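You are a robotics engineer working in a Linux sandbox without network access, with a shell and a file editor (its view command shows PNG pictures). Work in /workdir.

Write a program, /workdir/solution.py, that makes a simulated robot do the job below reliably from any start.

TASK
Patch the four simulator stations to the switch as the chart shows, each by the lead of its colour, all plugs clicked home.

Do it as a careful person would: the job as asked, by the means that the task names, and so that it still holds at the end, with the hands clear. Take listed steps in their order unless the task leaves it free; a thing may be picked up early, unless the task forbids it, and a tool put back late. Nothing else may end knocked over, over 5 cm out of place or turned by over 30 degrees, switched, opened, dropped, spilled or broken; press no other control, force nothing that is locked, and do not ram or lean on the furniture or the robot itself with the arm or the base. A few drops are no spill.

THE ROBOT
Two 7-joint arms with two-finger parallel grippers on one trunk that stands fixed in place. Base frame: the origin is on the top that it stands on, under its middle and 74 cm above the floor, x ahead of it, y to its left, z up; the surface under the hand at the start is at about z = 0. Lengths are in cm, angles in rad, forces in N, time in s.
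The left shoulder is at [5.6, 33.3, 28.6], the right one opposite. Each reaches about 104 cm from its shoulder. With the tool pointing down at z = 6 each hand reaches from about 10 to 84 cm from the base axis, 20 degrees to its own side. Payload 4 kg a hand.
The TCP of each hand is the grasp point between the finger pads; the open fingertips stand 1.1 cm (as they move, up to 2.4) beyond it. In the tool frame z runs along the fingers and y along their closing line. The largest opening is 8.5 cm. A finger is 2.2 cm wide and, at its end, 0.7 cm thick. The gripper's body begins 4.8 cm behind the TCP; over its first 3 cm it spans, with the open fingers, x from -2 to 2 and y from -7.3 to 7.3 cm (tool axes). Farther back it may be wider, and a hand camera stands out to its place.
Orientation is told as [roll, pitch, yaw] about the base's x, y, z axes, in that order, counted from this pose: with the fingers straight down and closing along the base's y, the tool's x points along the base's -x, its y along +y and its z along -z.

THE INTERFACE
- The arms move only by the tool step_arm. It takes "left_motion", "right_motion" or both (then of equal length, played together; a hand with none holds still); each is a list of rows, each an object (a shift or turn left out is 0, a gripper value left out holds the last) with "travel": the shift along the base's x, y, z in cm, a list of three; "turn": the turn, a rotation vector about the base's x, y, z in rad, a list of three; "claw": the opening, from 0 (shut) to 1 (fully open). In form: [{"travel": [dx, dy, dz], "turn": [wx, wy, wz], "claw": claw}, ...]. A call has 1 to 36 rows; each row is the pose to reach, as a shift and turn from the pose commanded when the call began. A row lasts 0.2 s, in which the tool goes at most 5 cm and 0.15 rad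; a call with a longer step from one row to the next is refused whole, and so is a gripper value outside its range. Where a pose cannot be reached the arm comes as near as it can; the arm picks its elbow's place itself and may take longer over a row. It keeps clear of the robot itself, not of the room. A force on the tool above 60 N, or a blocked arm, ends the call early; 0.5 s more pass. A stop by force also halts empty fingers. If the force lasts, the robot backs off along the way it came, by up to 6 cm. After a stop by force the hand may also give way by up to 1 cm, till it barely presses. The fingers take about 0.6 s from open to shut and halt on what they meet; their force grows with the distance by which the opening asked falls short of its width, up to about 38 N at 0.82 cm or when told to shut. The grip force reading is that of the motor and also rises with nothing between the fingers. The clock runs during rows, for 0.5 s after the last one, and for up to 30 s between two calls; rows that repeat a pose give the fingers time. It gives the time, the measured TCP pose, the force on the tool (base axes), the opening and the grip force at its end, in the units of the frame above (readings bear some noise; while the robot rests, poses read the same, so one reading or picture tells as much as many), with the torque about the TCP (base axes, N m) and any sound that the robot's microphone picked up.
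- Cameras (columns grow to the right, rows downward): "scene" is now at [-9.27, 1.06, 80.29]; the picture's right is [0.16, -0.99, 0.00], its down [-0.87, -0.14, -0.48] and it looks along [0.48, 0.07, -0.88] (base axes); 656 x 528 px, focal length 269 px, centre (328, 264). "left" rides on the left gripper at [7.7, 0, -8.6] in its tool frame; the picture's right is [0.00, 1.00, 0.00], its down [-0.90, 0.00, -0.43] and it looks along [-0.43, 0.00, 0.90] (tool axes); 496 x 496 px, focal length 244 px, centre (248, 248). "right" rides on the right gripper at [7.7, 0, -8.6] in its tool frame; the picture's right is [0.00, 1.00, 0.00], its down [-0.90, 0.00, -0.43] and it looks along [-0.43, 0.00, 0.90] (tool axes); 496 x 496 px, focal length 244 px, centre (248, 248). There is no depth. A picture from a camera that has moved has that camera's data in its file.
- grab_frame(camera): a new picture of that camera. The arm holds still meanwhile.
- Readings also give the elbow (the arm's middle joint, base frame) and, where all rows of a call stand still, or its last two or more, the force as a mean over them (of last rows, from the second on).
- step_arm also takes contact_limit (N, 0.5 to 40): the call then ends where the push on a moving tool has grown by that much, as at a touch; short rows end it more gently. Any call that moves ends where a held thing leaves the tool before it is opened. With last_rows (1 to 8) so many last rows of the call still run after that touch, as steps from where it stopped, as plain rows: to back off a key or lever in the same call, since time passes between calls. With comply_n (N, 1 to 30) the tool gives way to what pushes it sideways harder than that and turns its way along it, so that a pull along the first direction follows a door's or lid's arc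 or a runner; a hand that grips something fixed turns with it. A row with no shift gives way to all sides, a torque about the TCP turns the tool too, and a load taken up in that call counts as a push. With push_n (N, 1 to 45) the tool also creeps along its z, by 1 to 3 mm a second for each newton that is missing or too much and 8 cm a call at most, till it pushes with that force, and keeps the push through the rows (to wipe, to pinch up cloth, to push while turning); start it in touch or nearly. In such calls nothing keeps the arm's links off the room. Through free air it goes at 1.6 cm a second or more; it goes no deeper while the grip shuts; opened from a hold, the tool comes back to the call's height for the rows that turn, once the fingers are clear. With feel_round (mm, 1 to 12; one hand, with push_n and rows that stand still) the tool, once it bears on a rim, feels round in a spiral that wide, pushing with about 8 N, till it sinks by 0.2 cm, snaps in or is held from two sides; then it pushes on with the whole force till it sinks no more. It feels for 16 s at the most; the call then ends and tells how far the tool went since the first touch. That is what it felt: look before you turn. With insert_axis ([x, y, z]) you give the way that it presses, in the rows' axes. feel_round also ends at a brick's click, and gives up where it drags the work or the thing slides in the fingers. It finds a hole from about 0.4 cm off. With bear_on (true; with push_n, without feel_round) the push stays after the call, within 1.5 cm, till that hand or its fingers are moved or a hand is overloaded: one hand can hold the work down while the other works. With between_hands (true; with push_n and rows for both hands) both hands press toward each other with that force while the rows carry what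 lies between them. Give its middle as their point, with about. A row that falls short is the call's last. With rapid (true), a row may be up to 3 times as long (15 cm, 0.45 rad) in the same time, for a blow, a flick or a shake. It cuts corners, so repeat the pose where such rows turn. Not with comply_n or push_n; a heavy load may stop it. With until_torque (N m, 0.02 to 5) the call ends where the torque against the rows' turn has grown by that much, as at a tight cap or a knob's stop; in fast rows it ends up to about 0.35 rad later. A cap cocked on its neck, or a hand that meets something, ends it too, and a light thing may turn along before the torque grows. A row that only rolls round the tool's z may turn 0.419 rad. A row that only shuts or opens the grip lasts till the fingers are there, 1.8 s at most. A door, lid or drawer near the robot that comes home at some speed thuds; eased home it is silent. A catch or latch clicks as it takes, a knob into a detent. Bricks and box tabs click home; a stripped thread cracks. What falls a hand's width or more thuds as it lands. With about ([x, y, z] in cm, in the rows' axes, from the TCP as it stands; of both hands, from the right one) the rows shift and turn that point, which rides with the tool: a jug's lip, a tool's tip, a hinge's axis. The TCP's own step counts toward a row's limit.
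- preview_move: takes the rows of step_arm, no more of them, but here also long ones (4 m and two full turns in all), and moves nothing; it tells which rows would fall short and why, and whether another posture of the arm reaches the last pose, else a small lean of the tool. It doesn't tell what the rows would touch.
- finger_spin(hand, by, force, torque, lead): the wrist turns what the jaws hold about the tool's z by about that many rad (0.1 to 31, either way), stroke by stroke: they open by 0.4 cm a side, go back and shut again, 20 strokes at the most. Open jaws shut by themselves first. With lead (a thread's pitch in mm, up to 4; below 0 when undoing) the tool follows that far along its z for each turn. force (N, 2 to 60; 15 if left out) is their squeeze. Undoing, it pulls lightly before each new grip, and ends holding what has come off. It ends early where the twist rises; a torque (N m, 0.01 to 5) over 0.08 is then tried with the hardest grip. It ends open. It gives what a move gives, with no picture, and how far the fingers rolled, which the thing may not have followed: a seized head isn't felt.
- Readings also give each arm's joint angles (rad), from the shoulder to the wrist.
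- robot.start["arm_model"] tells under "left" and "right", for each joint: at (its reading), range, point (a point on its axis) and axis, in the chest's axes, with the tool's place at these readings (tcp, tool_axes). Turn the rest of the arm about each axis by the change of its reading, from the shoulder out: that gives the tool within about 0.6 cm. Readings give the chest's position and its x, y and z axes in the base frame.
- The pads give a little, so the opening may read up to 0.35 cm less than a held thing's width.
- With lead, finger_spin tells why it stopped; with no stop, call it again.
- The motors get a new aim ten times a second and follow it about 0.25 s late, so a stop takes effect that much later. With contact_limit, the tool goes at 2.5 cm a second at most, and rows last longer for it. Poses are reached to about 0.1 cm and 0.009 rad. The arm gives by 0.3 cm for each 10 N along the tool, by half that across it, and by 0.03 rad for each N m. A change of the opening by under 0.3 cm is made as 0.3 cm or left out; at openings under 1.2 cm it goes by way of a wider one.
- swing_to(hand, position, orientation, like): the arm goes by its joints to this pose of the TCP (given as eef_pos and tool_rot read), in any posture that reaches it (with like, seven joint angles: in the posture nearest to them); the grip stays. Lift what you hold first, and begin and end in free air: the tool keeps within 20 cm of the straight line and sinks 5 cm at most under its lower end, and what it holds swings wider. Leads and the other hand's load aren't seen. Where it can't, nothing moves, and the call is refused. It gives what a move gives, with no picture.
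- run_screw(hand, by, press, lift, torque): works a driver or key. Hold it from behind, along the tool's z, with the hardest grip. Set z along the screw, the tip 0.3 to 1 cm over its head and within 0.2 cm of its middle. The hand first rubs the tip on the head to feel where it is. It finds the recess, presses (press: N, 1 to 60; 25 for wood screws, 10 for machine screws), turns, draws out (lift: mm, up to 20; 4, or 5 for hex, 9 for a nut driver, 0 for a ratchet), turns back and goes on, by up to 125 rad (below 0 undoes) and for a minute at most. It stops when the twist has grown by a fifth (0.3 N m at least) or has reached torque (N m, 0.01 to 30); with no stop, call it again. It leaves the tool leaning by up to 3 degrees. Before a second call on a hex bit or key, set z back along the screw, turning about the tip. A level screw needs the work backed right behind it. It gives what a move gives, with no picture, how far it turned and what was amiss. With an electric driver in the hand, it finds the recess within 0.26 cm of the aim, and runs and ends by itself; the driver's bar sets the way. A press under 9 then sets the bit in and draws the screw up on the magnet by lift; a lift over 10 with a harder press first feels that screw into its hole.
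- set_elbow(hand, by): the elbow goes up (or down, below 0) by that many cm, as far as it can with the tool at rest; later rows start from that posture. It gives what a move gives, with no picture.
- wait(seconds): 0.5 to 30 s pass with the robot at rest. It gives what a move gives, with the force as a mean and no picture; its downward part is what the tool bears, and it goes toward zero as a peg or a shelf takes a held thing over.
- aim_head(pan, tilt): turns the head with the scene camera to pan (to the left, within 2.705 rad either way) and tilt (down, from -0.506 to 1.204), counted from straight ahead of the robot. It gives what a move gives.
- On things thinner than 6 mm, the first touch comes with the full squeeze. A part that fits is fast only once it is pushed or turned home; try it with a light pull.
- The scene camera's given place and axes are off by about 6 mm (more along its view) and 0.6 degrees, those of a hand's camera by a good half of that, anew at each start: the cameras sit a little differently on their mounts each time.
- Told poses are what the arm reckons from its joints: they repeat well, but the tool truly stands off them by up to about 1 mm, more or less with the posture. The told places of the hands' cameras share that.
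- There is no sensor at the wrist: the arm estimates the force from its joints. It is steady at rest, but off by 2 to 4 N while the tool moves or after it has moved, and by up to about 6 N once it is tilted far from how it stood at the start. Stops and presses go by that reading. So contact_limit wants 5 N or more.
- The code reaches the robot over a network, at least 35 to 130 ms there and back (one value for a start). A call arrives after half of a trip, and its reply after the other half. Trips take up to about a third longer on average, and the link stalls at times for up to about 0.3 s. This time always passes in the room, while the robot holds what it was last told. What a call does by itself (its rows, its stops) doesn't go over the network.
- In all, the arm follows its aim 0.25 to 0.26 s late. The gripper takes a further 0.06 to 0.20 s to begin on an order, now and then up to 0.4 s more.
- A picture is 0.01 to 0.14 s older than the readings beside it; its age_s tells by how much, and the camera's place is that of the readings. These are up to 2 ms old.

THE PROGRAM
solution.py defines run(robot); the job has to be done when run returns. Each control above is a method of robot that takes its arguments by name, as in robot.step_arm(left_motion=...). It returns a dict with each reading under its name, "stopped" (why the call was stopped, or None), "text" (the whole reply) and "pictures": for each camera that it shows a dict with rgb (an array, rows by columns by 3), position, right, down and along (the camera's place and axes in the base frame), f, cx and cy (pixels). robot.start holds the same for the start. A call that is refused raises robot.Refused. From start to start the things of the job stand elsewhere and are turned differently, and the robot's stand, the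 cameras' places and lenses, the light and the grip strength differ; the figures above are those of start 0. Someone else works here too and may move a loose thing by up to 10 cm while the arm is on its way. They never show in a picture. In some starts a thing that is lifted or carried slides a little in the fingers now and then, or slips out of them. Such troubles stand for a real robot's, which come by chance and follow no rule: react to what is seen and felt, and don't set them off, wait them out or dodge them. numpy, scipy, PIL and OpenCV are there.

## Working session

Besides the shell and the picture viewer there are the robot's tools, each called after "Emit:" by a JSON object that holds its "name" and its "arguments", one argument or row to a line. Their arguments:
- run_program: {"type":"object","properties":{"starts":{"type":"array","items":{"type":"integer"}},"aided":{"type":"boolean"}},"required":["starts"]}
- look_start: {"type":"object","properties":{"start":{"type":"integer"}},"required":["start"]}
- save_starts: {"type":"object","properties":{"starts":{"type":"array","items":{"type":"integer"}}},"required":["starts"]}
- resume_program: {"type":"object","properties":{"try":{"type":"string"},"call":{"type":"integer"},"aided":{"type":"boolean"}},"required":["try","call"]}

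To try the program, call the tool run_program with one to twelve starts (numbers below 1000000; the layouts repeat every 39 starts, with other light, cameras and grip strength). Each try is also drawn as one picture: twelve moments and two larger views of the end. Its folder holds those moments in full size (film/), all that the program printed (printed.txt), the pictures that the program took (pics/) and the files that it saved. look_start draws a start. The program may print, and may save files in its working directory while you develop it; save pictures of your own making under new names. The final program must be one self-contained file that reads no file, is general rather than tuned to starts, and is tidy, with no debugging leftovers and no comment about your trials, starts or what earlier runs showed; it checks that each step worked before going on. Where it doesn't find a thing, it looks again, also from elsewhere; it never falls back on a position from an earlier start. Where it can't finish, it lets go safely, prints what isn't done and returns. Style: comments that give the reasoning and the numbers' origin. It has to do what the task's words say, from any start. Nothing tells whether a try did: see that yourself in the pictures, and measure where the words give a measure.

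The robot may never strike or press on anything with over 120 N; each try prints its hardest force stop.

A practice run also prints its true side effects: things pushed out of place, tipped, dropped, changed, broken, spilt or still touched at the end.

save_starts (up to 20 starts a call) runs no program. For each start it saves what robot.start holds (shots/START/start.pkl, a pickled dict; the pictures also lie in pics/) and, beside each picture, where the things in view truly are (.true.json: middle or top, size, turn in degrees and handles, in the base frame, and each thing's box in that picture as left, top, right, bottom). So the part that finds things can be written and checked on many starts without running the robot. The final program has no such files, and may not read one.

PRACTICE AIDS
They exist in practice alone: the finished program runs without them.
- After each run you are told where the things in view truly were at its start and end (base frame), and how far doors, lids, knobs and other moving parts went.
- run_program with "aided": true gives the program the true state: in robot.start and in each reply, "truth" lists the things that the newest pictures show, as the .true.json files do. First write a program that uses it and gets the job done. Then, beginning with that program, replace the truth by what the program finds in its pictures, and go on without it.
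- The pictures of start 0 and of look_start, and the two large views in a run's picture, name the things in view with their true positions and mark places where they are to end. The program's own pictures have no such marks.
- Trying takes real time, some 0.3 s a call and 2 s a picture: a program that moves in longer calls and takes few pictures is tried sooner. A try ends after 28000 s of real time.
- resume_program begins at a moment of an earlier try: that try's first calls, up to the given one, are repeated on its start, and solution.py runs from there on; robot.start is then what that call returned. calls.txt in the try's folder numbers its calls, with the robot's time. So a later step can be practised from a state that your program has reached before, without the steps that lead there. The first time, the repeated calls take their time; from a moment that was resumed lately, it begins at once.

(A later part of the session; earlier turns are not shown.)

```bash
cd /workdir; cat src/d_arm.py; cat tools/wind.py; cat tools/dev_log.py
```

```text
# ---------------------------------------------------------------- driving an arm

CAMERA_IN_TOOL = np.array([7.7, 0.0, -8.6])
PARKED = np.array([-1.6, 0.45, -1.0, 1.5, 0.4, 1.4, 2.3])   # elbow out, hand high beside the rail
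SNAG_FORCE = 15                 # well over the force reading's drift, and harmless to a cord
TUG_FORCE = 11                  # a cord pulled harder than this can unlatch its plug


class View:
    """A picture and the pose of its camera; a hand's picture also knows the hand's pose and opening."""

    def __init__(self, picture, mount=np.eye(4), tool=None, opening=None):
        axes = np.c_[picture["right"], picture["down"], picture["along"]]
        self.rgb = np.ascontiguousarray(picture["rgb"], np.uint8)
        self.told = pose(picture["position"], Rotation.from_matrix(axes).as_matrix())
        self.camera = self.told @ mount
        self.focal = picture["f"]
        self.centre = np.array([picture["cx"], picture["cy"]]) - 0.5
        self.tool, self.opening = tool, opening

    def project(self, points, camera=None):
        camera = self.camera if camera is None else camera
        local = (points - camera[:3, 3]) @ camera[:3, :3]
        return self.centre + self.focal * local[..., :2] / np.maximum(local[..., 2:], 0.1)

    def rays(self, pixels):
        local = (np.asarray(pixels) - self.centre) / self.focal
        return unit(local @ self.camera[:3, :2].T + self.camera[:3, 2])

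    def at_height(self, pixels, z):
        rays = self.rays(pixels)
        return self.camera[:3, 3] + rays * (z - self.camera[2, 3]) / np.minimum(rays[..., 2:], -1e-3)

    def scale_at(self, point):
        """Pixels to the cm."""
        return self.focal / max((point - self.camera[:3, 3]) @ self.camera[:3, 2], 0.1)

    def sample(self, points, image=None):
        """The picture's values at a grid of points; 0 outside it."""
        pixels = np.clip(self.project(points), -9, 2000).astype(np.float32)
        return cv2.remap(self.rgb if image is None else image, pixels[..., 0], pixels[..., 1], cv2.INTER_LINEAR)

    @cached_property
    def colours(self):
        return colour_strengths(self.rgb)

    @cached_property
    def unhidden(self):
        """1 where the camera's own hand can't be in the way."""
        mask = np.ones(self.rgb.shape[:2], np.uint8)
        if self.tool is not None:
            gap = self.opening / 2
            tip = FINGER_REACH - 1.3 * (self.opening / FULL_OPENING) ** 2
            # Finger, its joint, the links and the palm, as boxes (low and high corner) in the tool's frame.
            boxes = [((-1.2, gap, -2.5), (1.2, gap + 1.2, tip + 0.1)),
                     ((-1.4, gap + 0.1, -4.0), (1.5, gap + 3.2, tip - 4.1)),
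                     ((-2.0, 0.6, -8.0), (2.0, 7.3, tip - 6.0))]
            for low, high in boxes + [((-2.2, -2.0, -8.0), (2.2, 2.0, -5.5))]:
                for side in (1, -1):
                    corners = np.array(list(product(*zip(low, high)))) * [1, side, 1]
                    pixels = self.project(placed(self.tool, corners))
                    cv2.fillConvexPoly(mask, cv2.convexHull(np.clip(pixels, -3000, 3000).astype(np.int32)), 0)
        return mask


class Arm:
    """One arm: its latest readings and its moves."""

    def __init__(self, robot, side):
        self.robot, self.side = robot, side
        self.linkage = Linkage(robot.start["arm_model"][side], np.array(robot.start["chest position"]))
        self.mount = np.eye(4)      # the camera's true pose in the frame of its told one
        self.rail = None            # the rail as this arm has measured it
        self.parked = False
        self.trail = []             # the poses that its rows have passed
        self.latches = 0            # snaps heard during its calls, less pops: a latch takes with one and lets go with the other
        self.read(robot.start)

    def read(self, reply):
        axes = Rotation.from_euler("xyz", reply[self.side + "_tool_rot"]).as_matrix() @ TOOL_DOWN
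        self.tool = pose(reply[self.side + "_eef_pos"], axes)
        self.joints = np.array(reply[self.side + "_joint angles"])
        self.opening = reply[self.side + "_gripper_width"]
        self.force = np.array(reply[self.side + "_force"])
        return self.listen(reply)

    def listen(self, reply):
        self.latches += sum(line.count("snap") - line.count("pop")
                            for line in reply["text"].splitlines() if line.startswith("heard"))
        return reply

    def play(self, rows, **options):
        try:
            return self.read(self.robot.step_arm(**{self.side + "_motion": rows}, **options))
        except self.robot.Refused as refusal:
            raise Setback(f"a move was refused: {refusal}") from None

    def rows_through(self, waypoints, pace):
        """Poses for successive rows, gathering and losing speed gently.

        A row goes up to 3.2 cm and 0.12 rad.  No joint turns by over 0.17 rad in one:
        at about 0.21 it lags, and the elbow leaves the way that was checked.
        """
        way, lengths, q = [self.tool], [], self.joints[None]
        for start, end in zip([self.tool, *waypoints], waypoints):
            count = steps_between(start, end, 3.2, 0.12)
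            for k in range(1, count + 1):
                last, goal = way[-1], blend(start, end, k / count)
                change = self.linkage.step(q, goal, 1e-3)[0] - self.linkage.step(q, last, 1e-3)[0]
                q = q + self.linkage.step(q, goal, 1e-3)[0]
                way.append(goal)
                lengths.append(max(np.linalg.norm(goal[:3, 3] - last[:3, 3]) / 3.2, np.abs(change).max() / 0.17,
                                   np.linalg.norm(turn_between(last, goal)) / 0.12, 1e-6))
        marks = np.r_[0, np.cumsum(lengths)]
        count = int(np.ceil(marks[-1] / pace)) + (2 if marks[-1] > 0.3 * pace else 0)
        speeds = np.minimum(np.minimum(np.arange(count) + 1, count - np.arange(count)), 3)
        poses = []
        for done in np.cumsum(speeds) / speeds.sum() * marks[-1]:
            leg = min(np.searchsorted(marks, done) - 1, len(lengths) - 1)
            poses.append(blend(way[leg], way[leg + 1], (done - marks[leg]) / lengths[leg]))
        return np.array(poses)

    def rows_to(self, poses):
        """Rows count from the present pose; past half a turn, they go on the same way round."""
        rows, turned = [], np.zeros(3)
        for goal in poses:
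            short = turn_between(self.tool, goal)
            turned = min(short, short - 2 * np.pi * unit(short + 1e-9), key=lambda each: np.linalg.norm(each - turned))
            rows.append({"travel": list(goal[:3, 3] - self.tool[:3, 3]), "turn": list(turned)})
        return rows

    def can_follow(self, waypoints):
        """The robot's own verdict on a way."""
        poses = [blend(a, b, share) for a, b in zip([self.tool, *waypoints], waypoints) for share in (0.5, 1.0)]
        try:
            return "fall short" not in self.robot.preview_move(**{self.side + "_motion": self.rows_to(poses)})["text"]
        except self.robot.Refused:
            return False

    def move(self, waypoints, pace=1.0, **options):
        """Straight ways through the waypoints.  Raises Touch where a contact_limit ends the move."""
        self.parked = False
        poses, opening = self.rows_through(waypoints, pace), self.opening
        while len(poses):
            part = poses[:24]                           # under half a turn a call
            stopped = self.play(self.rows_to(part), **options)["stopped"]
            misses = (np.linalg.norm(part[:, :3, 3] - self.tool[:3, 3], axis=1)
                      + 10 * np.linalg.norm(turn_between(part, self.tool), axis=1))
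            done = misses.argmin() + 1 if stopped else len(part)
            self.trail += list(poses[:done])
            poses = poses[done:]
            if stopped and "left the tool" in stopped and self.opening > opening - 0.1:
                continue                                # the fingers still hold: it was a cord that they had brushed
            if stopped:
                raise (Touch if "as was asked" in stopped else Setback)(f"the {self.side} arm was {stopped}")
            if not self.is_at(part[-1], 0.8, 0.08):
                raise Setback(f"the {self.side} arm fell short of its way")

    def feels_something(self, waypoints, force, pace=1.0):
        """Move till the end, or till the force has grown by so much; tells which."""
        try:
            self.move(waypoints, pace, contact_limit=force)
        except Touch:
            return True
        return False

    def press_down(self, latches):
        """Push straight down till more than so many latches have taken, with 45 N at most; then ease off.

        The arm gives like a spring of 15 to 30 N a cm, and rows count from the
        pose asked: so it goes in short steps, and takes back what it didn't sink.
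        """
        height, step = self.tool[2, 3], 0.25
        for _ in range(20):
            if self.latches > latches or self.force[2] > 45:
                break
            stopped = self.play([{"travel": [0, 0, -step]}] * 2)["stopped"]
            height = self.tool[2, 3] if stopped else height - step
        self.play([{"travel": [0, 0, self.tool[2, 3] - height]}] * 2)

    def is_held_sideways(self):
        """The tool follows nearly all of a small sideways wiggle, unless what it holds stands in a hole."""
        stroke, relief, ends = 0.8 * self.tool[:3, 1], np.clip(self.force[2] / 20, 0, 0.5) * Z, []
        for travel in (relief + stroke / 2, -stroke, stroke / 2):
            self.play([{"travel": list(travel)}] * 2)
            ends.append(self.tool[:3, 3])
        return (ends[0] - ends[1]) @ stroke < 0.45 * stroke @ stroke

    def is_at(self, goal, distance, angle):
        return (np.linalg.norm(goal[:3, 3] - self.tool[:3, 3]) < distance
                and np.linalg.norm(turn_between(self.tool, goal)) < angle)

    def set_opening(self, opening):
        self.play([{"claw": opening / FULL_OPENING}])

    def swing(self, postures, goal=None):
        """By the joints through the postures, in pieces short enough to stay on the way that was checked.

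        Tells whether the robot has made all the pieces; it may know of no way for one.
        """
        self.parked = False
        start = self.joints
        for i, posture in enumerate(postures):
            count = int(np.abs(posture - start)[:6].max() / 1.0) + 1
            for k in range(1, count + 1):
                like = start + (posture - start) * k / count
                last = goal is not None and i == len(postures) - 1 and k == count
                target = goal if last else self.linkage.forward(like[None])[0][0]
                angles = Rotation.from_matrix(target[:3, :3] @ TOOL_DOWN).as_euler("xyz")
                try:
                    reply = self.read(self.robot.swing_to(hand=self.side, position=list(target[:3, 3]),
                                                          orientation=list(angles), like=list(like)))
                except self.robot.Refused:
                    return False
                if reply["stopped"]:
                    raise Setback(f"the {self.side} arm was stopped: {reply['stopped']}")
            start = posture
        return True

    def picture(self):
        reply = self.listen(self.robot.grab_frame(camera=self.side))
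        return View(reply["pictures"][self.side], self.mount, self.tool, self.opening)


def eye_of(tools):
    return tools[..., :3, :3] @ CAMERA_IN_TOOL + tools[..., :3, 3]


def viewing_pose(target, distance, heading, tilt=(0.0, 0.0)):
    """A tool pose whose camera has the target 14 degrees off the fingers' line, where they never hide it."""
    axes = turn(np.r_[tilt, 0.0]) @ turn(heading * Z) @ TOOL_DOWN
    return pose(target - axes @ (CAMERA_IN_TOOL + distance * np.array([-0.24, 0.0, 0.97])), axes)
import glob,re,numpy as np
from collections import defaultdict
OFF=np.array([13.6,10.2,6.8,3.4,0,-7.2,-12.8,-18.4,-24]); PAIR={0:6,6:0,1:8,8:1,2:5,5:2,4:7,7:4}
def nums(s): return [float(x) for x in re.findall(r'-?\d+\.?\d*',s)]
wrap=lambda a:(a+np.pi)%(2*np.pi)-np.pi
T=defaultdict(list)
for f in sorted(glob.glob('runs/0[23][0-9]_start*/log.txt')):
    if f[5:8] not in('024','033','035','036','037'): continue
    L=open(f).read().split('\n'); filled=set(); p=None
    for i,l in enumerate(L):
        b=l[l.find(' v')+1:].partition(' ')[2]
        if b.startswith('survey'): row=nums(b)[:2]
        if b.startswith('look_again'): p=nums(b)
        if 'DONE' in b: filled.add(int(b.split()[3]))
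        if b.startswith('inspect filled'): filled=set(map(int,nums(b[:b.index(']')])))
        m=re.search(r'onward_route port (\d) seat(\[.*?\]).*way(\[.*?\])',l)
        if m and PAIR[int(m[1])] in filled and p and abs(p[5])<.7:
            port=int(m[1]); A=np.array([row[0],row[1]+OFF[PAIR[port]]]); d=np.array(p[:2])-A; sw=nums(m[3])[0]
            az0=np.arctan2(-d[1],-d[0]); az1=-np.sign(OFF[port]-OFF[PAIR[port]])*np.pi/2
            a0=wrap(np.arctan2(-p[4],-p[3])-az0); a1=a0+sw-(az1-az0)
            rest=[]
            for k in L[i+1:]:
                if 'look_for' in k: break
                rest.append(k)
            t='\n'.join(rest)
            res='POP' if 'pop' in t else 'OK' if 'DONE' in t else 'touch' if 'SETBACK in plug_in' in t else 'miss' if 'missed its' in t else 'other'
            T[(abs(round(a1/(np.pi/2)))*90,int(abs(OFF[port]-OFF[PAIR[port]])))].append(res)
from collections import Counter
for k in sorted(T): print(k,dict(Counter(T[k])))

# ---- development logging
import sys, pickle, time, traceback, functools, builtins
_run = run; CAP = 2300
def run(robot):
    np.set_printoptions(precision=2, suppress=True, linewidth=220)
    LOG, TXT, JL, ST = [], [], [], dict(clock=0, truth=None, n=0)
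    def say(*a): TXT.append('%6.1f #%d v%d ' % (ST['clock'], ST['n'], len(LOG)) + ' '.join(str(x) for x in a))
    G = globals(); STUCK = []; POS = []
    G['print'] = lambda *a: (say('PRINT', *a) if not hasattr(a[0], 'told') else None)
    def call2(r):
        a = ST['P'].arm; return dict(a.play([{'travel': [0, 0, 0]}]), stopped=r['stopped'], text='')
    class Spy:
        Refused = robot.Refused; start = robot.start
        def __getattr__(self, name):
            def call(**k):
                ST['n'] += 1
                if ST['clock'] > CAP: raise TimeoutError('cap')
                try: r = getattr(robot, name)(**k)
                except robot.Refused as e:
                    say('REFUSAL', name, k.get('hand'), str(e)[:60], 'from', JL and JL[-1][2].get(k.get('hand')), 'like', np.array(k.get('like', 0)).round(3).tolist()); raise
                ST['clock'] = r.get('clock', ST['clock'])
                if r.get('truth') and r.get('pictures'): ST['truth'] = r['truth']
                heard = [l for l in r['text'].split('\n') if 'heard' in l or 'first touch' in l]
                if r.get('stopped') or heard:
                    sides = [s for s in ('left', 'right') if s + '_motion' in k]
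                    say('   ', name, {a: b for a, b in k.items() if 'motion' not in a and a not in ('position','orientation','like')}, r.get('stopped'), heard, ['F%s at%s w%.2f' % (np.array(r[s + '_force']), np.array(r[s + '_eef_pos']), r[s + '_gripper_width']) for s in sides])
                    if 'feel_round' in k and ST.get('P') and ST['P'].held is not None:
                        P = ST['P']; P.arm.read(r); say('    SEAT est', np.linalg.solve(P.arm.rail, P.arm.tool @ P.held)[:3, 3] - [0, PORT_OFFSETS[ST['port']], SEATED_HEIGHT])
                ST['text'] = r['text']; POS.append({s: np.array(r.get(s + '_eef_pos', 0)) for s in ('left', 'right')}); JL.append((ST['n'], name, {s: r.get(s + '_joint angles') for s in ('left', 'right')}))
                if name == 'preview_move' and 'short' in r['text']: say('PREVIEW', r['text'][:260])
                return r
            return call
    def truths(colour):
        return [(np.array(t['centre']), round(t['yaw']), t['tilt'], t['foot_top_z'][1]) for t in ST['truth'] or [] if t['name'] == colour + ' network plug']
    def near(c, p): return sorted(truths(c), key=lambda t: np.linalg.norm(t[0] - p))[:1]
    def ps(P): return '%s nose%s roll%.0f' % (P[:3, 3], P[:3, 0], np.degrees(np.arctan2(P[2, 1], P[2, 2])))
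    def hs(H): 
        G = np.linalg.inv(H); return 'tip%s lean%.1f' % (G[:3, 3] + FINGER_REACH * G[:3, 2], np.degrees(np.arctan2(-G[2, 2], G[0, 2])))
    def wrap(owner, name, show, before=None):
        if not isinstance(owner, dict) and not hasattr(owner, name): return
        f = getattr(owner, name) if not isinstance(owner, dict) else owner[name]
        def g(*a, **k):
            t = time.process_time()
            if before: before(*a)
            try: r = f(*a, **k)
            except Setback as e:
                if not hasattr(e, 'told'): say('SETBACK in', name, ':', e, [l for l in ST['text'].split('\n') if 'short' in l] if 'short' in str(e) else '', mis()); e.told = 1; 'no free way' in str(e) and STUCK.append(ST['travel'])
                raise
            m = show(r, *a) if show else None
            if m: say(name, m, '(%.1fs)' % (time.process_time() - t))
            return r
        if isinstance(owner, dict): owner[name] = g
        else: setattr(owner, name, g)
    wrap(Arm, 'picture', lambda v, arm: LOG.append((arm.side, dict(rgb=v.rgb, told=v.told, camera=v.camera, focal=v.focal, centre=v.centre, tool=v.tool, opening=v.opening, truth=[t for t in ST['truth'] or [] if 'plug' in t['name']], note=None))))
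    wrap(G, 'fit_plug', lambda r, *a: ST.update(fit=r))
    def mis(): return 'mis %.2f/%.2f' % ST['fit'][1:] if ST.get('fit') else 'nofit'
    def cs(C):
        if not C: return 'none'
        r = C.route
        return '%s plug%s port %s lean %.0f roll %.2f cost %.1f %s way%s' % (C.arm.side, C.plug[:2, 3].round(), r.port, np.degrees(r.lean), r.frame[2, 1], C.cost, ps(r.goal) if r.port is None else r.goal[:2, 2].round(), r.way)
    wrap(Patcher, '__init__', lambda r, s, *a: ST.update(P=s))
    wrap(Patcher, 'survey', lambda r, s, arm: '%s %s' % (arm.side, arm.rail[:2, 3]))
    wrap(Patcher, 'study_chart', lambda r, *a: str(r))
    wrap(Patcher, 'look_for', lambda r, s, c, *a: '%s %s %s T%s' % (c, s.arm.side, [ps(p) for p in r[0]], [t for t in truths(c) if not 6.5 < t[0][2] < 6.95]))
    wrap(Patcher, 'way_to_port', lambda r, *a: cs(r) if len(a) == 3 else None); wrap(Patcher, 'way_to_spot', lambda r, *a: cs(r))
    wrap(Patcher, 'look_again', lambda r, s, c, *a: LOG[-1][1].update(note=('near', c, r)) or ps(r) + ' ' + mis())
    wrap(Patcher, 'grip', lambda r, s, c, *a: 'w %.2f %s' % (s.arm.opening, hs(s.held)))
    wrap(Patcher, 'onward_route', lambda r, *a: 'port %d seat%s run %s way%s' % (r.port, r.goal[:2, 2].round(), r.run_in, r.way))
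    wrap(Patcher, 'check_hold', lambda r, s, c, *a: LOG[-1][1].update(note=('held', c, s.arm.tool @ s.held)) or '%s %s at %s T%s' % (hs(s.held), mis(), placed(s.arm.tool @ s.held, [.65, 0, 0]), near(c, s.arm.tool[:3, 3])))
    wrap(Patcher, 'push_home', lambda r, s, c, R: 'DONE %s %d' % (c, R.port), lambda s, c, R: ST.update(port=R.port))
    wrap(Arm, 'press_down', lambda r, a, n: 'snap' if a.latches > n else 'NOSNAP F%s' % a.force)
    wrap(Patcher, 'arrange', lambda r, s, *a: str(r) + str(s.last_seen))
    wrap(Arm, 'is_held_sideways', lambda r, a: '%s %.2f' % (r, np.linalg.norm(POS[-2][a.side] - POS[-3][a.side]))); wrap(Patcher, 'push_from_behind', lambda r, *a: 'done'); wrap(G, 'lying_on', lambda r, *a: str(dict(r)))
    wrap(Patcher, 'cord_holds', lambda r, *a: '%d' % len(r)); wrap(RoutePlanner, 'pull', lambda r, s, h, l, y: r and '%s lean %.0f to %s' % (ps(h), np.degrees(l), r[1][-1][:3, 3])); wrap(Patcher, 'pull_cord', lambda r, s, c, *a: 'pulled T%s' % truths(c)); wrap(G, 'cord_line', lambda r, v, c, *a: '%s n %d %s' % (c, len(r), r[::4].round(1).tolist()))
    wrap(Patcher, 'travel', None, lambda s, arm, q, goal=None: ST.update(travel=dict(side=arm.side, a=arm.joints, b=q, goal=goal, rail=s.rail, chart=s.chart, filled=dict(s.filled), other=s.other(arm).joints)))
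    wrap(Patcher, 'inspect', lambda r, s: 'filled %s latches %d' % (sorted(s.filled), sum(a.latches for a in s.arms)))
    wrap(G, 'unfilled_share', lambda r, v, c, p: '%s %s %s' % (c, p[:2, 3], r and round(r, 2)) if sys._getframe(2).f_code.co_name == 'inspect' or sys._getframe(3).f_code.co_name == 'inspect' and sys._getframe(2).f_code.co_name != 'showing' else None)
    wrap(Patcher, 'in_port', lambda r, s, c, p, v: '%s %d %s T%s' % (c, p, r and ('%s %.2f/%.2f' % (np.linalg.solve(s.arm.rail, r.pose)[:3, 3] - [0, PORT_OFFSETS[p], SEATED_HEIGHT], r.misfit, r.unfilled)), near(c, port_points(s.rail)[p])) if p in s.filled or (r and r.unfilled < .3) else None)
    wrap(Patcher, 'look_across', lambda r, s, arm, p, a: 'none' if not r else None)
    wrap(Patcher, 'withdraw', lambda r, s, arm, *a: 'to %s' % arm.tool[:3, 3])
    wrap(Patcher, 'lay_down', lambda r, *a: 'laid')
    for name in G.get('EXTRA_WRAPS', []): wrap(Patcher, name, lambda r, *a: 'ok ' + str(r)[:150])
    wrap(Patcher, 'back_away', None)
    for name in ('advance', 'let_go', 'plug_in'): wrap(Patcher, name, None)
    try: _run(Spy())
    except TimeoutError: say('CAP')
    except Exception: say('CRASH', traceback.format_exc()); builtins.print(TXT[-1][-150:])
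    finally:
        P = ST.get('P')
        say('END filled', sorted(P.filled) if P else None, 'setbacks', sum('SETBACK' in l for l in TXT)); builtins.print(TXT[-1])
        pickle.dump(STUCK, open('stuck.pkl', 'wb'))
        pickle.dump(JL, open('joints.pkl', 'wb'))
        open('log.txt', 'w').write('\n'.join(TXT) + '\n')
        pickle.dump(LOG, open('views.pkl', 'wb'))
```

```bash
cd /workdir; python tools/att.py 037_start23 | cut -c1-200; python tools/att.py 037_start28 | cut -c1-200; grep -h arrange runs/037_start{23,28}/log.txt | cut -c1-400
```

```text
== 037_start23 [41.71, 16.06]
  93 v18 red (-6,22) h-88 p-0 r0 T0 r70/0.13 p5F | (-6,22) h-88 p-0 r0 T0 r80/0.13 spot(-15,26) w1.48 ASKEW
 136 v23 red (-6,22) h-89 p-0 r-0 T0 l30/0.41 p5F | (-6,22) h-89 p-0 r-0 T0 r80/0.13 spot(-15,26) w1.48 laid
 180 v28 red (-15,26) h-136 p-0 r-0 T2 l30 p2B
 203 v31 red (-15,26) h-136 p-0 r-0 T2 l30 p2B w1.40 OK
 274 v39 red (-10,22) h-96 p-0 r0 T0 l24 p5F w1.40 OK
 341 v47 yel (-7,1) h107 p-0 r-0 T0 l62/-0.13 p6F w1.48 ASKEW
 391 v52 yel (-7,1) h108 p-0 r0 T0 l54/-0.13 p6F w1.44 OK
 457 v60 yel (-12,-1) h131 p-0 r-0 T1 r30/-0.26 p0F
 494 v63 yel (-12,-1) h131 p-0 r-0 T1 r30/-0.26 p0F w1.36 est(0.8,-0.4,1.2) OFFPORT
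 633 v71 yel (-13,-1) h139 p-0 r-0 T0 r38/-0.41 p0F | (-13,-1) h139 p-0 r-0 T0 r80 spot(-15,-9) w1.52 CLASS
 688 v76 yel (-13,-1) h139 p-0 r90 T0 l62 p0L | (-13,-1) h139 p-0 r90 T0 r80 spot(-15,-9) w1.33 laid
 745 v81 yel (-15,-9) h-179 p-1 r90 T2 l54 p0L
 771 v84 yel (-15,-9) h-179 p-0 r90 T2 l54 p0L w1.33 OK
 880 v92 gre (-19,19) h-70 p0 r0 T0 r70 p4F
 904 v95 gre (-18,19) h-70 p-0 r0 T0 r70 p4F w1.40 OK
 979 v103 gre (-22,18) h-154 p-0 r90 T0 r54 p7R w1.33 CLASS
1027 v108 gre (-22,18) h-155 p-0 r90 T0 r46 p7R w1.33 OK
1121 v116 pur (-13,15) h60 p-0 r-0 T0 r38 p1F w1.40 OK
1194 v124 pur (-7,19) h118 p-7 r90 T6 r54 p8R MOVED 0.57/0.41
1236 v129 pur (-8,21) h118 p-0 r90 T0 r62 p8R w1.33 POP#532 OK
     OUT purple
1334 v140 inspect filled [0, 2, 4, 5, 6, 7, 8] latches 7 (1.9s)
1343 v143 pur (-13,11) h133 p14 r0 T-16 r80 spot(-12,15) w1.33 laid
1398 v148 pur (-12,15,z1.1) h117 p16 r90 T-20 r62 spot(-19,19) w1.33 laid
1451 v153 pur (-15,15) h131 p16 r90 T-20 r100 spot(-18,12) w1.33 laid
1492 v158 pur (-18,12) h152 p16 r90 T-20 r-80 spot(-25,8) w1.33 laid
1548 v163 pur (-23,7) h166 p16 r90 T-20 r48 spot(-22,1) w1.33 laid
1615 v168 pur (-22,2) h-173 p17 r90 T-20 r80 spot(-22,-6) w1.33 laid
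1659 v173 pur (-22,-6,z1.1) h-157 p17 r90 T-20 r62 spot(-29,-2) w1.33 laid
1706 v178 pur (-23,-2) h-166 p16 r90 T-20 r-80 spot(-18,-13) w1.33 laid
1765 v183 pur (-19,-12) h-128 p18 r90 T-20 r48 spot(-25,-13) w1.33 laid
1821 v188 pur (-22,-11,z1.1) h-140 p18 r90 T-20 r100 spot(-29,-6) w1.29 laid
1868 v193 pur (-24,-5) h-165 p17 r90 T-20 r80 spot(-25,-13) w1.29 laid
1916 v198 pur (-23,-12) h-149 p17 r90 T-20 r62 spot(-29,-6) w1.33 laid
1970 v203 pur (-24,-5) h-162 p17 r90 T-20 r100 spot(-29,5) w1.29 laid
2015 v208 pur (-23,4) h167 p16 r90 T-20 r-80 spot(-25,12) w1.29 laid
2077 v213 pur (-22,10) h153 p17 r90 T-20 r48 spot(-29,5) w1.33 laid
2131 v218 pur (-25,4,z1.1) h171 p19 r90 T-20 r80 spot(-25,12) w1.33 laid
2174 v223 pur (-23,11,z1.1) h153 p17 r90 T-20 r62 spot(-18,15) w1.33 laid
2221 v228 pur (-18,15,z1.1) h135 p17 r90 T-20 r100 spot(-12,22) w1.29 laid
2265 v233 pur (-11,22) h112 p15 r90 T-20 r-80 spot(-19,19) w1.29
== 037_start28 [31.81, 15.96]
  90 v15 red (-8,14) h-102 p-0 r0 T0 r70 p2F
 115 v18 red (-8,14) h-101 p-0 r0 T0 r70 p2F w1.40 OK
 175 v26 red (-13,15) h-119 p-0 r90 T0 r-54 p5R w1.32 OK
 247 v34 yel (-8,3) h85 p-2 r-1 T0 l30 p6F
 276 v37 yel (-8,4) h85 p-0 r0 T0 l38 p6F w1.40 OK
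 374 v45 yel (-13,4) h124 p-1 r-10 T0 r24/-0.18 p0F | (-13,4) h124 p-1 r-10 T0 l80/-0.18 spot(-18,5)
 413 v48 yel (-13,3) h125 p-0 r90 T0 r24/-0.26 p0F | (-13,3) h125 p-0 r90 T0 r80 spot(-8,8) w1.32 CLASS
 465 v53 yel (-13,4) h126 p-0 r90 T0 r46 p0R | (-13,4) h126 p-0 r90 T0 r80 spot(-8,8) w1.28 SLIP
 593 v61 yel (-13,3) h167 p-0 r90 T0 r80 spot(-11,-6) w1.32 laid
 658 v66 yel (-14,-5) h-157 p1 r107 T0 l54/0.29 p0L
 686 v69 yel (-14,-5) h-159 p-2 r100 T0 l54/0.18 p0L w1.32 OK
 789 v77 gre (-21,18) h-121 p0 r-6 T0 r70/-0.11 p4F
 820 v80 gre (-17,16) h-119 p-0 r0 T0 r-62 p4F w1.40 OK
 892 v87 gre (-21,18) h-151 p-0 r90 T0 r38 p7R w1.28 OK
 989 v95 pur (-17,-2) h87 p0 r0 T0 l-48/0.13 p8F | (-21,-1) h88 p5 r-0 T0 l80 spot(-11,-9)
1053 v98 pur (-17,-2) h85 p-1 r-6 T0 l-48/0.13 p8F | (-17,-2) h85 p-1 r-6 T0 l80 spot(-8,-13) w1.44 laid
1144 v103 pur (-8,-13) h18 p0 r-0 T0 l30 p1B | (-8,-13) h18 p0 r-0 T0 l62 spot(-11,5) w1.40 est(-0.1,0.8,1.3) OFFPORT
1263 v111 pur (-7,-13) h28 p-9 r-180 T17 l46/-0.13 p8F | (-7,-13) h28 p-9 r-180 T17 l62 spot(-15,-6) w1.44 OK
1326 v118 pur (-26,4) h146 p0 r90 T0 r30/0.13 p1F | (-26,4) h146 p0 r90 T0 l62/0.41 spot(-18,8)
1379 v121 pur (-26,3) h148 p1 r3 T0 r48/0.41 spot(-18,-13) PREVIEW
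1418 v126 pur (-26,3) h149 p-0 r90 T0 r48/0.41 spot(-12,19) PREVIEW
1471 v133 pur (-26,3) h147 p0 r-0 T0 r48/0.41 spot(-18,-13) PREVIEW
1568 v145 pur (-22,8) h117 p-0 r-0 T0 l30 p1R | (-22,8) h117 p-0 r-0 T0 r80 spot(-18,15) w1.40 laid
1624 v150 pur (-18,15) h111 p-0 r180 T0 r24 p1F w1.40 est(0.0,0.9,1.5) OFFPORT
1712 v158 pur (-19,16) h138 p-0 r-0 T0 r30 p1F w1.40 est(-0.1,-0.6,1.3) OFFPORT
1804 v166 pur (-19,16) h152 p-0 r-180 T0 r30 p1F | (-19,16) h152 p-0 r-180 T0 r62 spot(-12,22) w1.40 est(0.1,0.5,1.4) OFFPORT
1896 v174 pur (-19,16) h156 p-0 r-0 T0 r30 p1F | (-19,16) h156 p-0 r-0 T0 r62 spot(-12,22) w1.40 laid
1941 v179 pur (-11,22) h111 p-0 r180 T1 r24/-0.26 p1F w1.44 est(-0.1,-1.0,1.4) OFFPORT
2025 v187 pur (-11,23) h120 p-0 r180 T0 r30/-0.26 p1F | (-11,23) h120 p-0 r180 T0 r-80 spot(-19,19) w1.48 est(-0.1,0.1,1.6) OFFPORT
2121 v195 pur (-11,23) h126 p-6 r180 T3 r30/-0.41 p1F | (-11,23) h126 p-6 r180 T3 r-80 spot(-19,19) w1.44 est(-0.4,-0.6,1.4) OFFPORT
2218 v203 pur (-10,23) h128 p-7 r180 T5 r-80 spot(-11,8) w1.40 laid
  82.7 #42 v15 arrange {'red': (2, 5), 'yellow': (0, 6), 'green': (4, 7), 'purple': (1, 8)}{'red': array([33.49, 28.98,  0.18]), 'yellow': array([33.6 , -5.52,  0.18]), 'green': array([19.52, 24.59,  0.18]), 'purple': array([27.64,  8.8 ,  0.18])} (1.7s)
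  83.5 #42 v13 arrange {'red': (2, 5), 'yellow': (0, 6), 'green': (4, 7), 'purple': (1, 8)}{'red': array([22.98, 22.09,  0.18]), 'yellow': array([20.97, -2.87,  0.18]), 'green': array([17.56, 23.34,  0.18]), 'purple': array([ 12.13, -10.74,   0.18])} (1.3s)
```

```bash
cd /workdir; cat src/b_plan.py; cat tools/att.py
```

```text
# ---------------------------------------------------------------- arms and room

def _mirrored(balls):
    return [(x, side * y, z, r) for x, y, z, r in balls for side in (1, -1)]


# Balls (x, y, z, radius; tool frame) that cover the hand at GRIP_OPENING,
# measured in side views.  The first FINGER_BALLS may come close to things.
HAND_BALLS = np.array(
    _mirrored([(0.7, 1.6, 1.95, 0.45), (-0.7, 1.6, 1.95, 0.45), (0, 1.55, 0.4, 0.95)])
    + _mirrored([(0, 3.3, -2.7, 0.9), (0, 4.3, -4.7, 0.9), (0, 5.3, -6.8, 1.2), (0, 1.8, -4.5, 2.1),
                 (6.3, 2.6, -15.6, 2.2)])
    + [(0, 0, -8, 3.2), (0, 0, -12, 4.1), (0, 0, -17, 4.0), (0, 0, -22, 4.0), (0, 0, -26.5, 4.5),
       (8.2, 0, -10, 2.0), (-3.8, 0, -10, 2.0)])
FINGER_BALLS = 6
LINK_RADII = np.array([5.2, 4.6, 4.6, 4.8, 6.5, 5.2, 5.2, 5.2])    # wrist to upper arm
BALL_RADII = np.r_[HAND_BALLS[:, 3], LINK_RADII]
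HAND_AND_WRIST = len(HAND_BALLS) + 1
# Fingers may touch; the hand's pose is known well, the links' only to 0.6 cm.
BALL_MARGINS = np.r_[[-0.25] * FINGER_BALLS, [0.2] * (len(HAND_BALLS) - FINGER_BALLS), [1.0] * len(LINK_RADII)]
COARSE_BALLS = np.r_[4, 5, 10, 11, 14:len(BALL_RADII)]
JOINT_MARGIN = 0.1              # nearer to a joint's end the arm leaves its predicted way


class Linkage:
    """Kinematics of one arm, for many postures at once."""

    def __init__(self, model, chest):
        self.rest = np.array(model["at"])
        self.low, self.high = np.array(model["range"]).T
        self.points = np.array(model["point"]) + chest
        self.axes = unit(np.array(model["axis"]))
        self.tool = pose(np.array(model["tcp"]) + chest,
                         Rotation.from_matrix(np.array(model["tool_axes"]).T).as_matrix())
        self.skews = np.cross(np.eye(3), self.axes[:, None])
        self.seeds = np.random.default_rng(0).uniform([-2.2, 0.1, -2, 0.6, -3, -2, -3], [2.2, 1.5, 2, 2.4, 3, 2, 3], (70, 7))
        self.column = np.array([[*self.points[0, :2], z, r] for z, r in
                                ((3, 5.0), (9, 5.0), (15, 5.0), (21, 5.2), (self.points[1, 2], 6.8))])

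    def forward(self, q):
        """Tool poses, joint points and joint axes."""
        axes, shift = np.tile(np.eye(3), (len(q), 1, 1)), np.zeros((len(q), 3))
        points, directions = [], []
        for i, skew in enumerate(self.skews):
            point = axes @ self.points[i] + shift
            points.append(point)
            directions.append(axes @ self.axes[i])
            angle = (q[:, i] - self.rest[i])[:, None, None]
            axes = axes @ (np.eye(3) + np.sin(angle) * skew + (1 - np.cos(angle)) * (skew @ skew))
            shift = point - axes @ self.points[i]
        return pose(shift, axes) @ self.tool, np.stack(points, 1), np.stack(directions, 1)

    def step(self, q, goal, damping=1e-5):
        """The least joint motion toward the goal, which is how the arm follows rows."""
        tool, points, axes = self.forward(q)
        error = np.c_[(goal[..., :3, 3] - tool[:, :3, 3]) / 50, turn_between(tool, goal)]
        jac = np.concatenate([np.cross(axes, tool[:, None, :3, 3] - points) / 50, axes], 2)
        gram = np.swapaxes(jac, 1, 2) @ jac + damping * np.eye(6)
        return (jac @ np.linalg.solve(gram, error[..., None]))[..., 0], np.linalg.norm(error, axis=1)

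    def solve(self, goals, seeds):
        """Postures for the goals, searched from the seeds, and which of them were found."""
        q = seeds.copy()
        for _ in range(30):
            change, error = self.step(q, goals, 2e-3)
            q += change / np.maximum(1, np.abs(change).max(1, keepdims=True) / 0.5)
            q[:, ::2] = (q[:, ::2] + np.pi) % (2 * np.pi) - np.pi
            q[:, 1::2] = np.clip(q[:, 1::2], self.low[1::2], self.high[1::2])
        return q, (error < 2e-3) & (q[:, 1] > -0.3)     # the mirrored shoulder adds only long swings

    def joint_slack(self, q):
        return np.minimum(q - self.low, self.high - q).min(1) - JOINT_MARGIN

    def balls(self, q):
        """Middles of the balls that cover the moving part of the arm (see BALL_RADII)."""
        tool, points, _ = self.forward(q)
        hand = HAND_BALLS[:, :3] @ np.swapaxes(tool[:, :3, :3], 1, 2) + tool[:, None, :3, 3]
        shoulder, elbow, wrist = points[:, 1], points[:, 3], points[:, 5]
        links = [wrist + s * (elbow - wrist) for s in (0, 0.25, 0.5, 0.75, 1)]
        links += [elbow + s * (shoulder - elbow) for s in (0.2, 0.4, 0.6)]
        return np.concatenate([hand, np.stack(links, 1)], 1)


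def gap_to_balls(points, balls):
    squares = ((points ** 2).sum(-1)[..., None] - 2 * points @ balls[:, :3].T
               + (balls[:, :3] ** 2).sum(-1))
    return (np.sqrt(np.maximum(squares, 0)) - balls[:, 3]).min(-1)


def _gap_to_box(points, low, high):
    excess = np.maximum(np.array(low) - points, points - np.array(high))
    return np.linalg.norm(np.maximum(excess, 0), axis=-1) + np.minimum(excess.max(-1), 0)


def gap_to_boxes(rail, points):
    local = (points - rail[:3, 3]) @ rail[:3, :3]
    return _gap_to_box(local, (-BOX_FRONT, RAIL_RIGHT, -9), (BOX_BACK, RAIL_LEFT, BOX_TOP))


class Room:
    """What an arm has to keep clear of: bench, boxes, chart, wall, mast and the other arm."""

    # Foot, bracket and pole of the head's mast, from hand camera pictures.
    MAST = np.array([(0, 0, 2, 5.2), (2.8, 0, 8, 3.2)]
                    + [(-1.5 - 0.15 * h, 0, 10 + h, 3.2) for h in range(0, 70, 5)])

    def __init__(self, rail, chart, filled_ports, linkage, other_linkage, other_joints):
        self.rail, self.chart, self.linkage, self.filled = rail, chart, linkage, list(filled_ports)
        other = np.c_[other_linkage.balls(other_joints[None])[0], BALL_RADII + 1.0][COARSE_BALLS]
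        self.robot = np.vstack([self.MAST, other_linkage.column, other])
        self.plugs = np.array([(0, PORT_OFFSETS[i], BOX_TOP + h, r) for i in filled_ports
                               for h, r in ((0.8, 0.7), (1.7, 0.7), (2.8, 0.45))])

    def gaps(self, points, aloft=False):
        """Distance to the nearest thing; aloft, loose and plugged cords count as well."""
        local = (points - self.rail[:3, 3]) @ self.rail[:3, :3]
        y, z = local[..., 1], local[..., 2]
        chart = np.maximum((points - self.chart[:3, 3]) @ self.chart[:3, 2], z - CHART_HEIGHT - 1.5)
        # Other people's things, up to 13 cm tall, begin a hand's length beside the rail.
        clutter = np.maximum((z + y - RAIL_RIGHT + 13) * 0.7, z - 13)
        wall = self.rail[0, 3] + WALL_BEHIND - points[..., 0]
        gaps = [z - 6 * aloft, chart - 2 * aloft, wall, clutter, gap_to_boxes(self.rail, points) - 3 * aloft,
                gap_to_balls(points, self.robot) - 1.5 * aloft]
        if len(self.plugs):
            gaps.append(gap_to_balls(local, self.plugs))
            if aloft:
                gaps.append(_gap_to_box(local, (-8, RAIL_RIGHT, 0), (20, RAIL_LEFT, ARCH_HEIGHT)))
        return np.min(gaps, 0)

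    def hand_fits(self, tools):
        points = HAND_BALLS[:, :3] @ np.swapaxes(tools[..., :3, :3], -1, -2) + tools[..., None, :3, 3]
        return (self.gaps(points) > (BALL_RADII + BALL_MARGINS)[:len(HAND_BALLS)]).all(-1)

    def wrist_fits(self, points):
        return self.gaps(points) > LINK_RADII[0] + 1

    def slack(self, q, aloft=False):
        """Spare room of postures in cm, below 0 if too tight; 0.1 rad of a joint counts as 1 cm."""
        points = self.linkage.balls(q)
        gaps = self.gaps(points, aloft) - BALL_RADII - BALL_MARGINS
        own = gap_to_balls(points[:, :HAND_AND_WRIST], self.linkage.column) - BALL_RADII[:HAND_AND_WRIST] - 1
        # The hand works close to things by design: where it fits, its room doesn't rank postures.
        hand = gaps[:, :len(HAND_BALLS)].min(1)
        in_front = points[:, :HAND_AND_WRIST, 0].min(1) + 15            # what is behind the robot hasn't been seen
        return np.min([np.where(hand < 0, hand, np.inf), gaps[:, len(HAND_BALLS):].min(1), own.min(1), in_front,
                       10 * self.linkage.joint_slack(q)], 0)

    def trace(self, q, waypoints, least=np.inf, grace=0.0):
        """Follow straight ways through the waypoints; gives the end postures and the least slack (plus grace)."""
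        q = q.copy()
        least = least + np.zeros(len(q))
        last = self.linkage.forward(q)[0]
        for waypoint in waypoints:
            waypoint = np.broadcast_to(waypoint, last.shape)
            alive = np.flatnonzero(least > 0)
            count = steps_between(last[alive], waypoint[alive], 3.5, 0.2) if len(alive) else 0
            for k in range(1, count + 1):
                goal = blend(last[alive], waypoint[alive], k / count)
                change, _ = self.linkage.step(q[alive], goal)
                touch_up, _ = self.linkage.step(q[alive] + change, goal)
                q[alive] += change + touch_up
                # A joint that has to race means a way too near to a singular posture.
                calm = 10 * (0.6 - np.abs(change).max(1) - 3 * np.abs(touch_up).max(1))
                least[alive] = np.min([least[alive], self.slack(q[alive]) + grace, calm], 0)
                alive = alive[least[alive] > 0]
                if not len(alive):
                    break
            last = waypoint
        return q, least

    def postures(self, goal, near):
        """The distinct postures that reach a pose with room to spare."""
        q, found = self.linkage.solve(goal, np.vstack([near, self.linkage.seeds]))
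        kept = []
        for posture in q[found & (self.slack(q) > 0)]:
            if all(np.abs(posture - other).max() > 0.25 for other in kept):
                kept.append(posture)
        return np.array(kept).reshape(-1, 7)

    def swing_is_clear(self, a, b):
        """For pairs of postures: is the straight way of the joints free, or no tighter than its ends?"""
        a, b = np.broadcast_arrays(np.atleast_2d(a), np.atleast_2d(b))
        count = int(np.abs(b - a).max() / 0.1) + 2
        way = (a[:, None] + np.linspace(0, 1, count)[:, None] * (b - a)[:, None]).reshape(-1, 7)
        clear = True
        for aloft in (False, True):
            slack = self.slack(way, aloft).reshape(len(a), count)
            clear &= (slack >= np.minimum(slack[:, [0, -1]].min(1, keepdims=True), 0) - 0.05).all(1)
        return clear

    def swings(self, a, b, variant=0):
        """Postures to swing through from a to b, or None; each variant above 0 gives another detour."""
        if not variant and self.swing_is_clear(a, b)[0]:
            return [b]
        rng = np.random.default_rng(variant)
        vias = a + rng.uniform(0, 1, (900, 7)) * (b - a) + rng.normal(size=(900, 7)) * rng.uniform(0.1, 1, (900, 1))
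        vias = vias[self.slack(vias, aloft=True) > 0.5 + variant]
        tips = self.linkage.forward(np.vstack([a, b, vias]))[0][:, :3, 3]
        detours = np.linalg.norm(tips[2:, None] - tips[:2], axis=2).sum(1)
        vias = vias[np.argsort(swing_length(a, vias) + swing_length(vias, b) + 0.03 * detours)]
        firsts, lasts = [], []
        for batch in _batches(vias):
            first, last = self.swing_is_clear(a, batch), self.swing_is_clear(batch, b)
            if (first & last).any():
                return [batch[first & last][0], b]
            firsts += list(batch[first])
            lasts += list(batch[last])
        pairs = sorted(product(firsts[:40], lasts[:40]), key=lambda pair: swing_length(*pair))
        for batch in _batches(np.array(pairs[:400])):
            clear = self.swing_is_clear(batch[:, 0], batch[:, 1])
            if clear.any():
                return [*batch[clear][0], b]
        return None


def _batches(items, size=25):
    return (items[i:i + size] for i in range(0, len(items), size))


def swing_length(a, b):
    """The slowest joint sets a swing's time; the shoulder's joints count more, as they sweep more room."""
    change = np.abs(b - a)
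    return change.max(-1) + 0.3 * change[..., :4].sum(-1)
# att.py RUN [max lines]: one line per attempt
import sys,re,numpy as np
def nums(s): return [float(x) for x in re.findall(r'-?\d+\.?\d*',s)]
SHORT={'missed its port':'OFFPORT','not where':'MOVED','met something':'MET','reach a port':'CLASS','squarely':'ASKEW','follow the route':'PREVIEW','did not click':'NOCLICK','no free way':'NOWAY','refused':'REFUSED','missed':'MISSED','neither':'NEITHER','no loose':'NOTFOUND','slipped':'SLIP','fell short':'short','as was asked':'touch','passed':'FORCE','blocked':'BLOCKED','left the tool':'LEFT'}
def lines(run):
    out=[];cur=None;plugs=[];T=[]
    for l in open(f'/workdir/runs/{run}/log.txt'):
        m=re.match(r' *(\d+)\.\d #(\d+) v(\d+) +(.*)',l)
        if not m: continue
        t,n,v,b=m.groups()
        if b.startswith('way_to_spot') and 'none' not in b[:20] and out and ' h' in out[-1]: out[-1]+=' |'
        if b.startswith('REFUSAL') and out: out[-1]+=' ref'
        if b.startswith('press_down NOSNAP'): out[-1]+=' NOSNAP'
        if b.startswith('inspect'): out.append(f'{t:>4} v{v} '+b[:60])
        if b.startswith('step_arm') and "'contact_limit': 11" in b and 'stopped' in b and out: out[-1]+=' tug'
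        if b.startswith('survey'): row=nums(b)[:2]
        if b.startswith('look_for'):
            c=b.split()[1]; plugs=[nums(x) for x in re.findall(r"'([^']*)'",b)]; T=[nums(x) for x in re.findall(r'\(array\(\[[^)]*\)[^)]*\)',b)]
            out.append(f'{t:>4} v{v} {c[:3]}'); first=True
        elif b.startswith('way_to') and 'none' not in b[:20]:
            m=re.search(r'(left|right) plug\[([^]]*)\] port (\w+) lean (\S+) roll (\S+) cost (\S+) (.*)way',b); xy=nums(m[2]); p=min(plugs,key=lambda p:np.hypot(p[0]-xy[0],p[1]-xy[1]))
            tr=min(T,key=lambda t:np.hypot(t[0]-p[0],t[1]-p[1])) if T else None
            tt='T?' if tr is None or np.hypot(tr[0]-p[0],tr[1]-p[1])>1.5 else f'T{90-tr[4]:.0f}'
            g=nums(m[7]); goal=f'p{m[3]}'+{(-1,0):'F',(1,0):'B',(0,1):'L',(0,-1):'R'}[int(g[0]),int(g[1])] if m[3]!='None' else f'spot({g[0]-row[0]:.0f},{g[1]:.0f})'
            out[-1]+=f' ({p[0]-row[0]:.0f},{p[1]:.0f}{",z%.1f"%p[2] if p[2]>1.1 else ""}) h{np.degrees(np.arctan2(p[4],p[3])):.0f} p{np.degrees(np.arcsin(np.clip(p[5],-1,1))):.0f} r{p[6]:.0f} {tt} {m[1][0]}{m[4]}{"/"+m[5] if abs(float(m[5]))>.1 else ""} {goal}'
        elif not out: continue
        elif b.startswith('grip w'): out[-1]+=' w'+b.split()[2]
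        elif b.startswith('onward_route'):
            g=nums(b); s=f'p{int(g[0])}'+{(-1,0):'F',(1,0):'B',(0,1):'L',(0,-1):'R'}[int(g[1]),int(g[2])]
            if s not in out[-1]: out[-1]+=' >'+s
        elif 'SEAT est' in b and (abs(nums(b)[2]-.55)>.3 or np.hypot(*nums(b)[:2])>.35): out[-1]+=' est(%.1f,%.1f,%.1f)'%tuple(nums(b))
        elif 'DONE' in b: out[-1]+=' OK'
        elif 'lay_down laid' in b: out[-1]+=' laid'
        elif b.startswith('SETBACK'):
            w=b.split()[2]; k=next((v for a,v in SHORT.items() if a in b),b[:40]); k=k if k.isupper() else f'{w}-{k}'
            if w in('look_for','look_across'): k='look-'+k
            if k=='MOVED': k+=' '+b.split()[-1]
            out[-1]+=' '+k
        elif 'come out' in b: out.append('     OUT '+b.split()[2])
        if re.search(r'heard: [^\']*pop',b) and 'press_boot' not in b: out[-1]+=f' POP#{n}'
        last=b
    return [re.sub(r'( look-\w+)\1+',r'\1+',o) for o in out if len(o)>14 or 'OUT' in o],row
if __name__=='__main__':
    import glob,os
    for r in [os.path.basename(d) for a in sys.argv[1].split(',') for d in sorted(glob.glob(f'/workdir/runs/{a}'+('_*' if '_' not in a else '')))]:
        o,row=lines(r); print('==',r,row); print('\n'.join(o[int(sys.argv[3]) if len(sys.argv)>3 else 0:int(sys.argv[2]) if len(sys.argv)>2 else 999]))
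```

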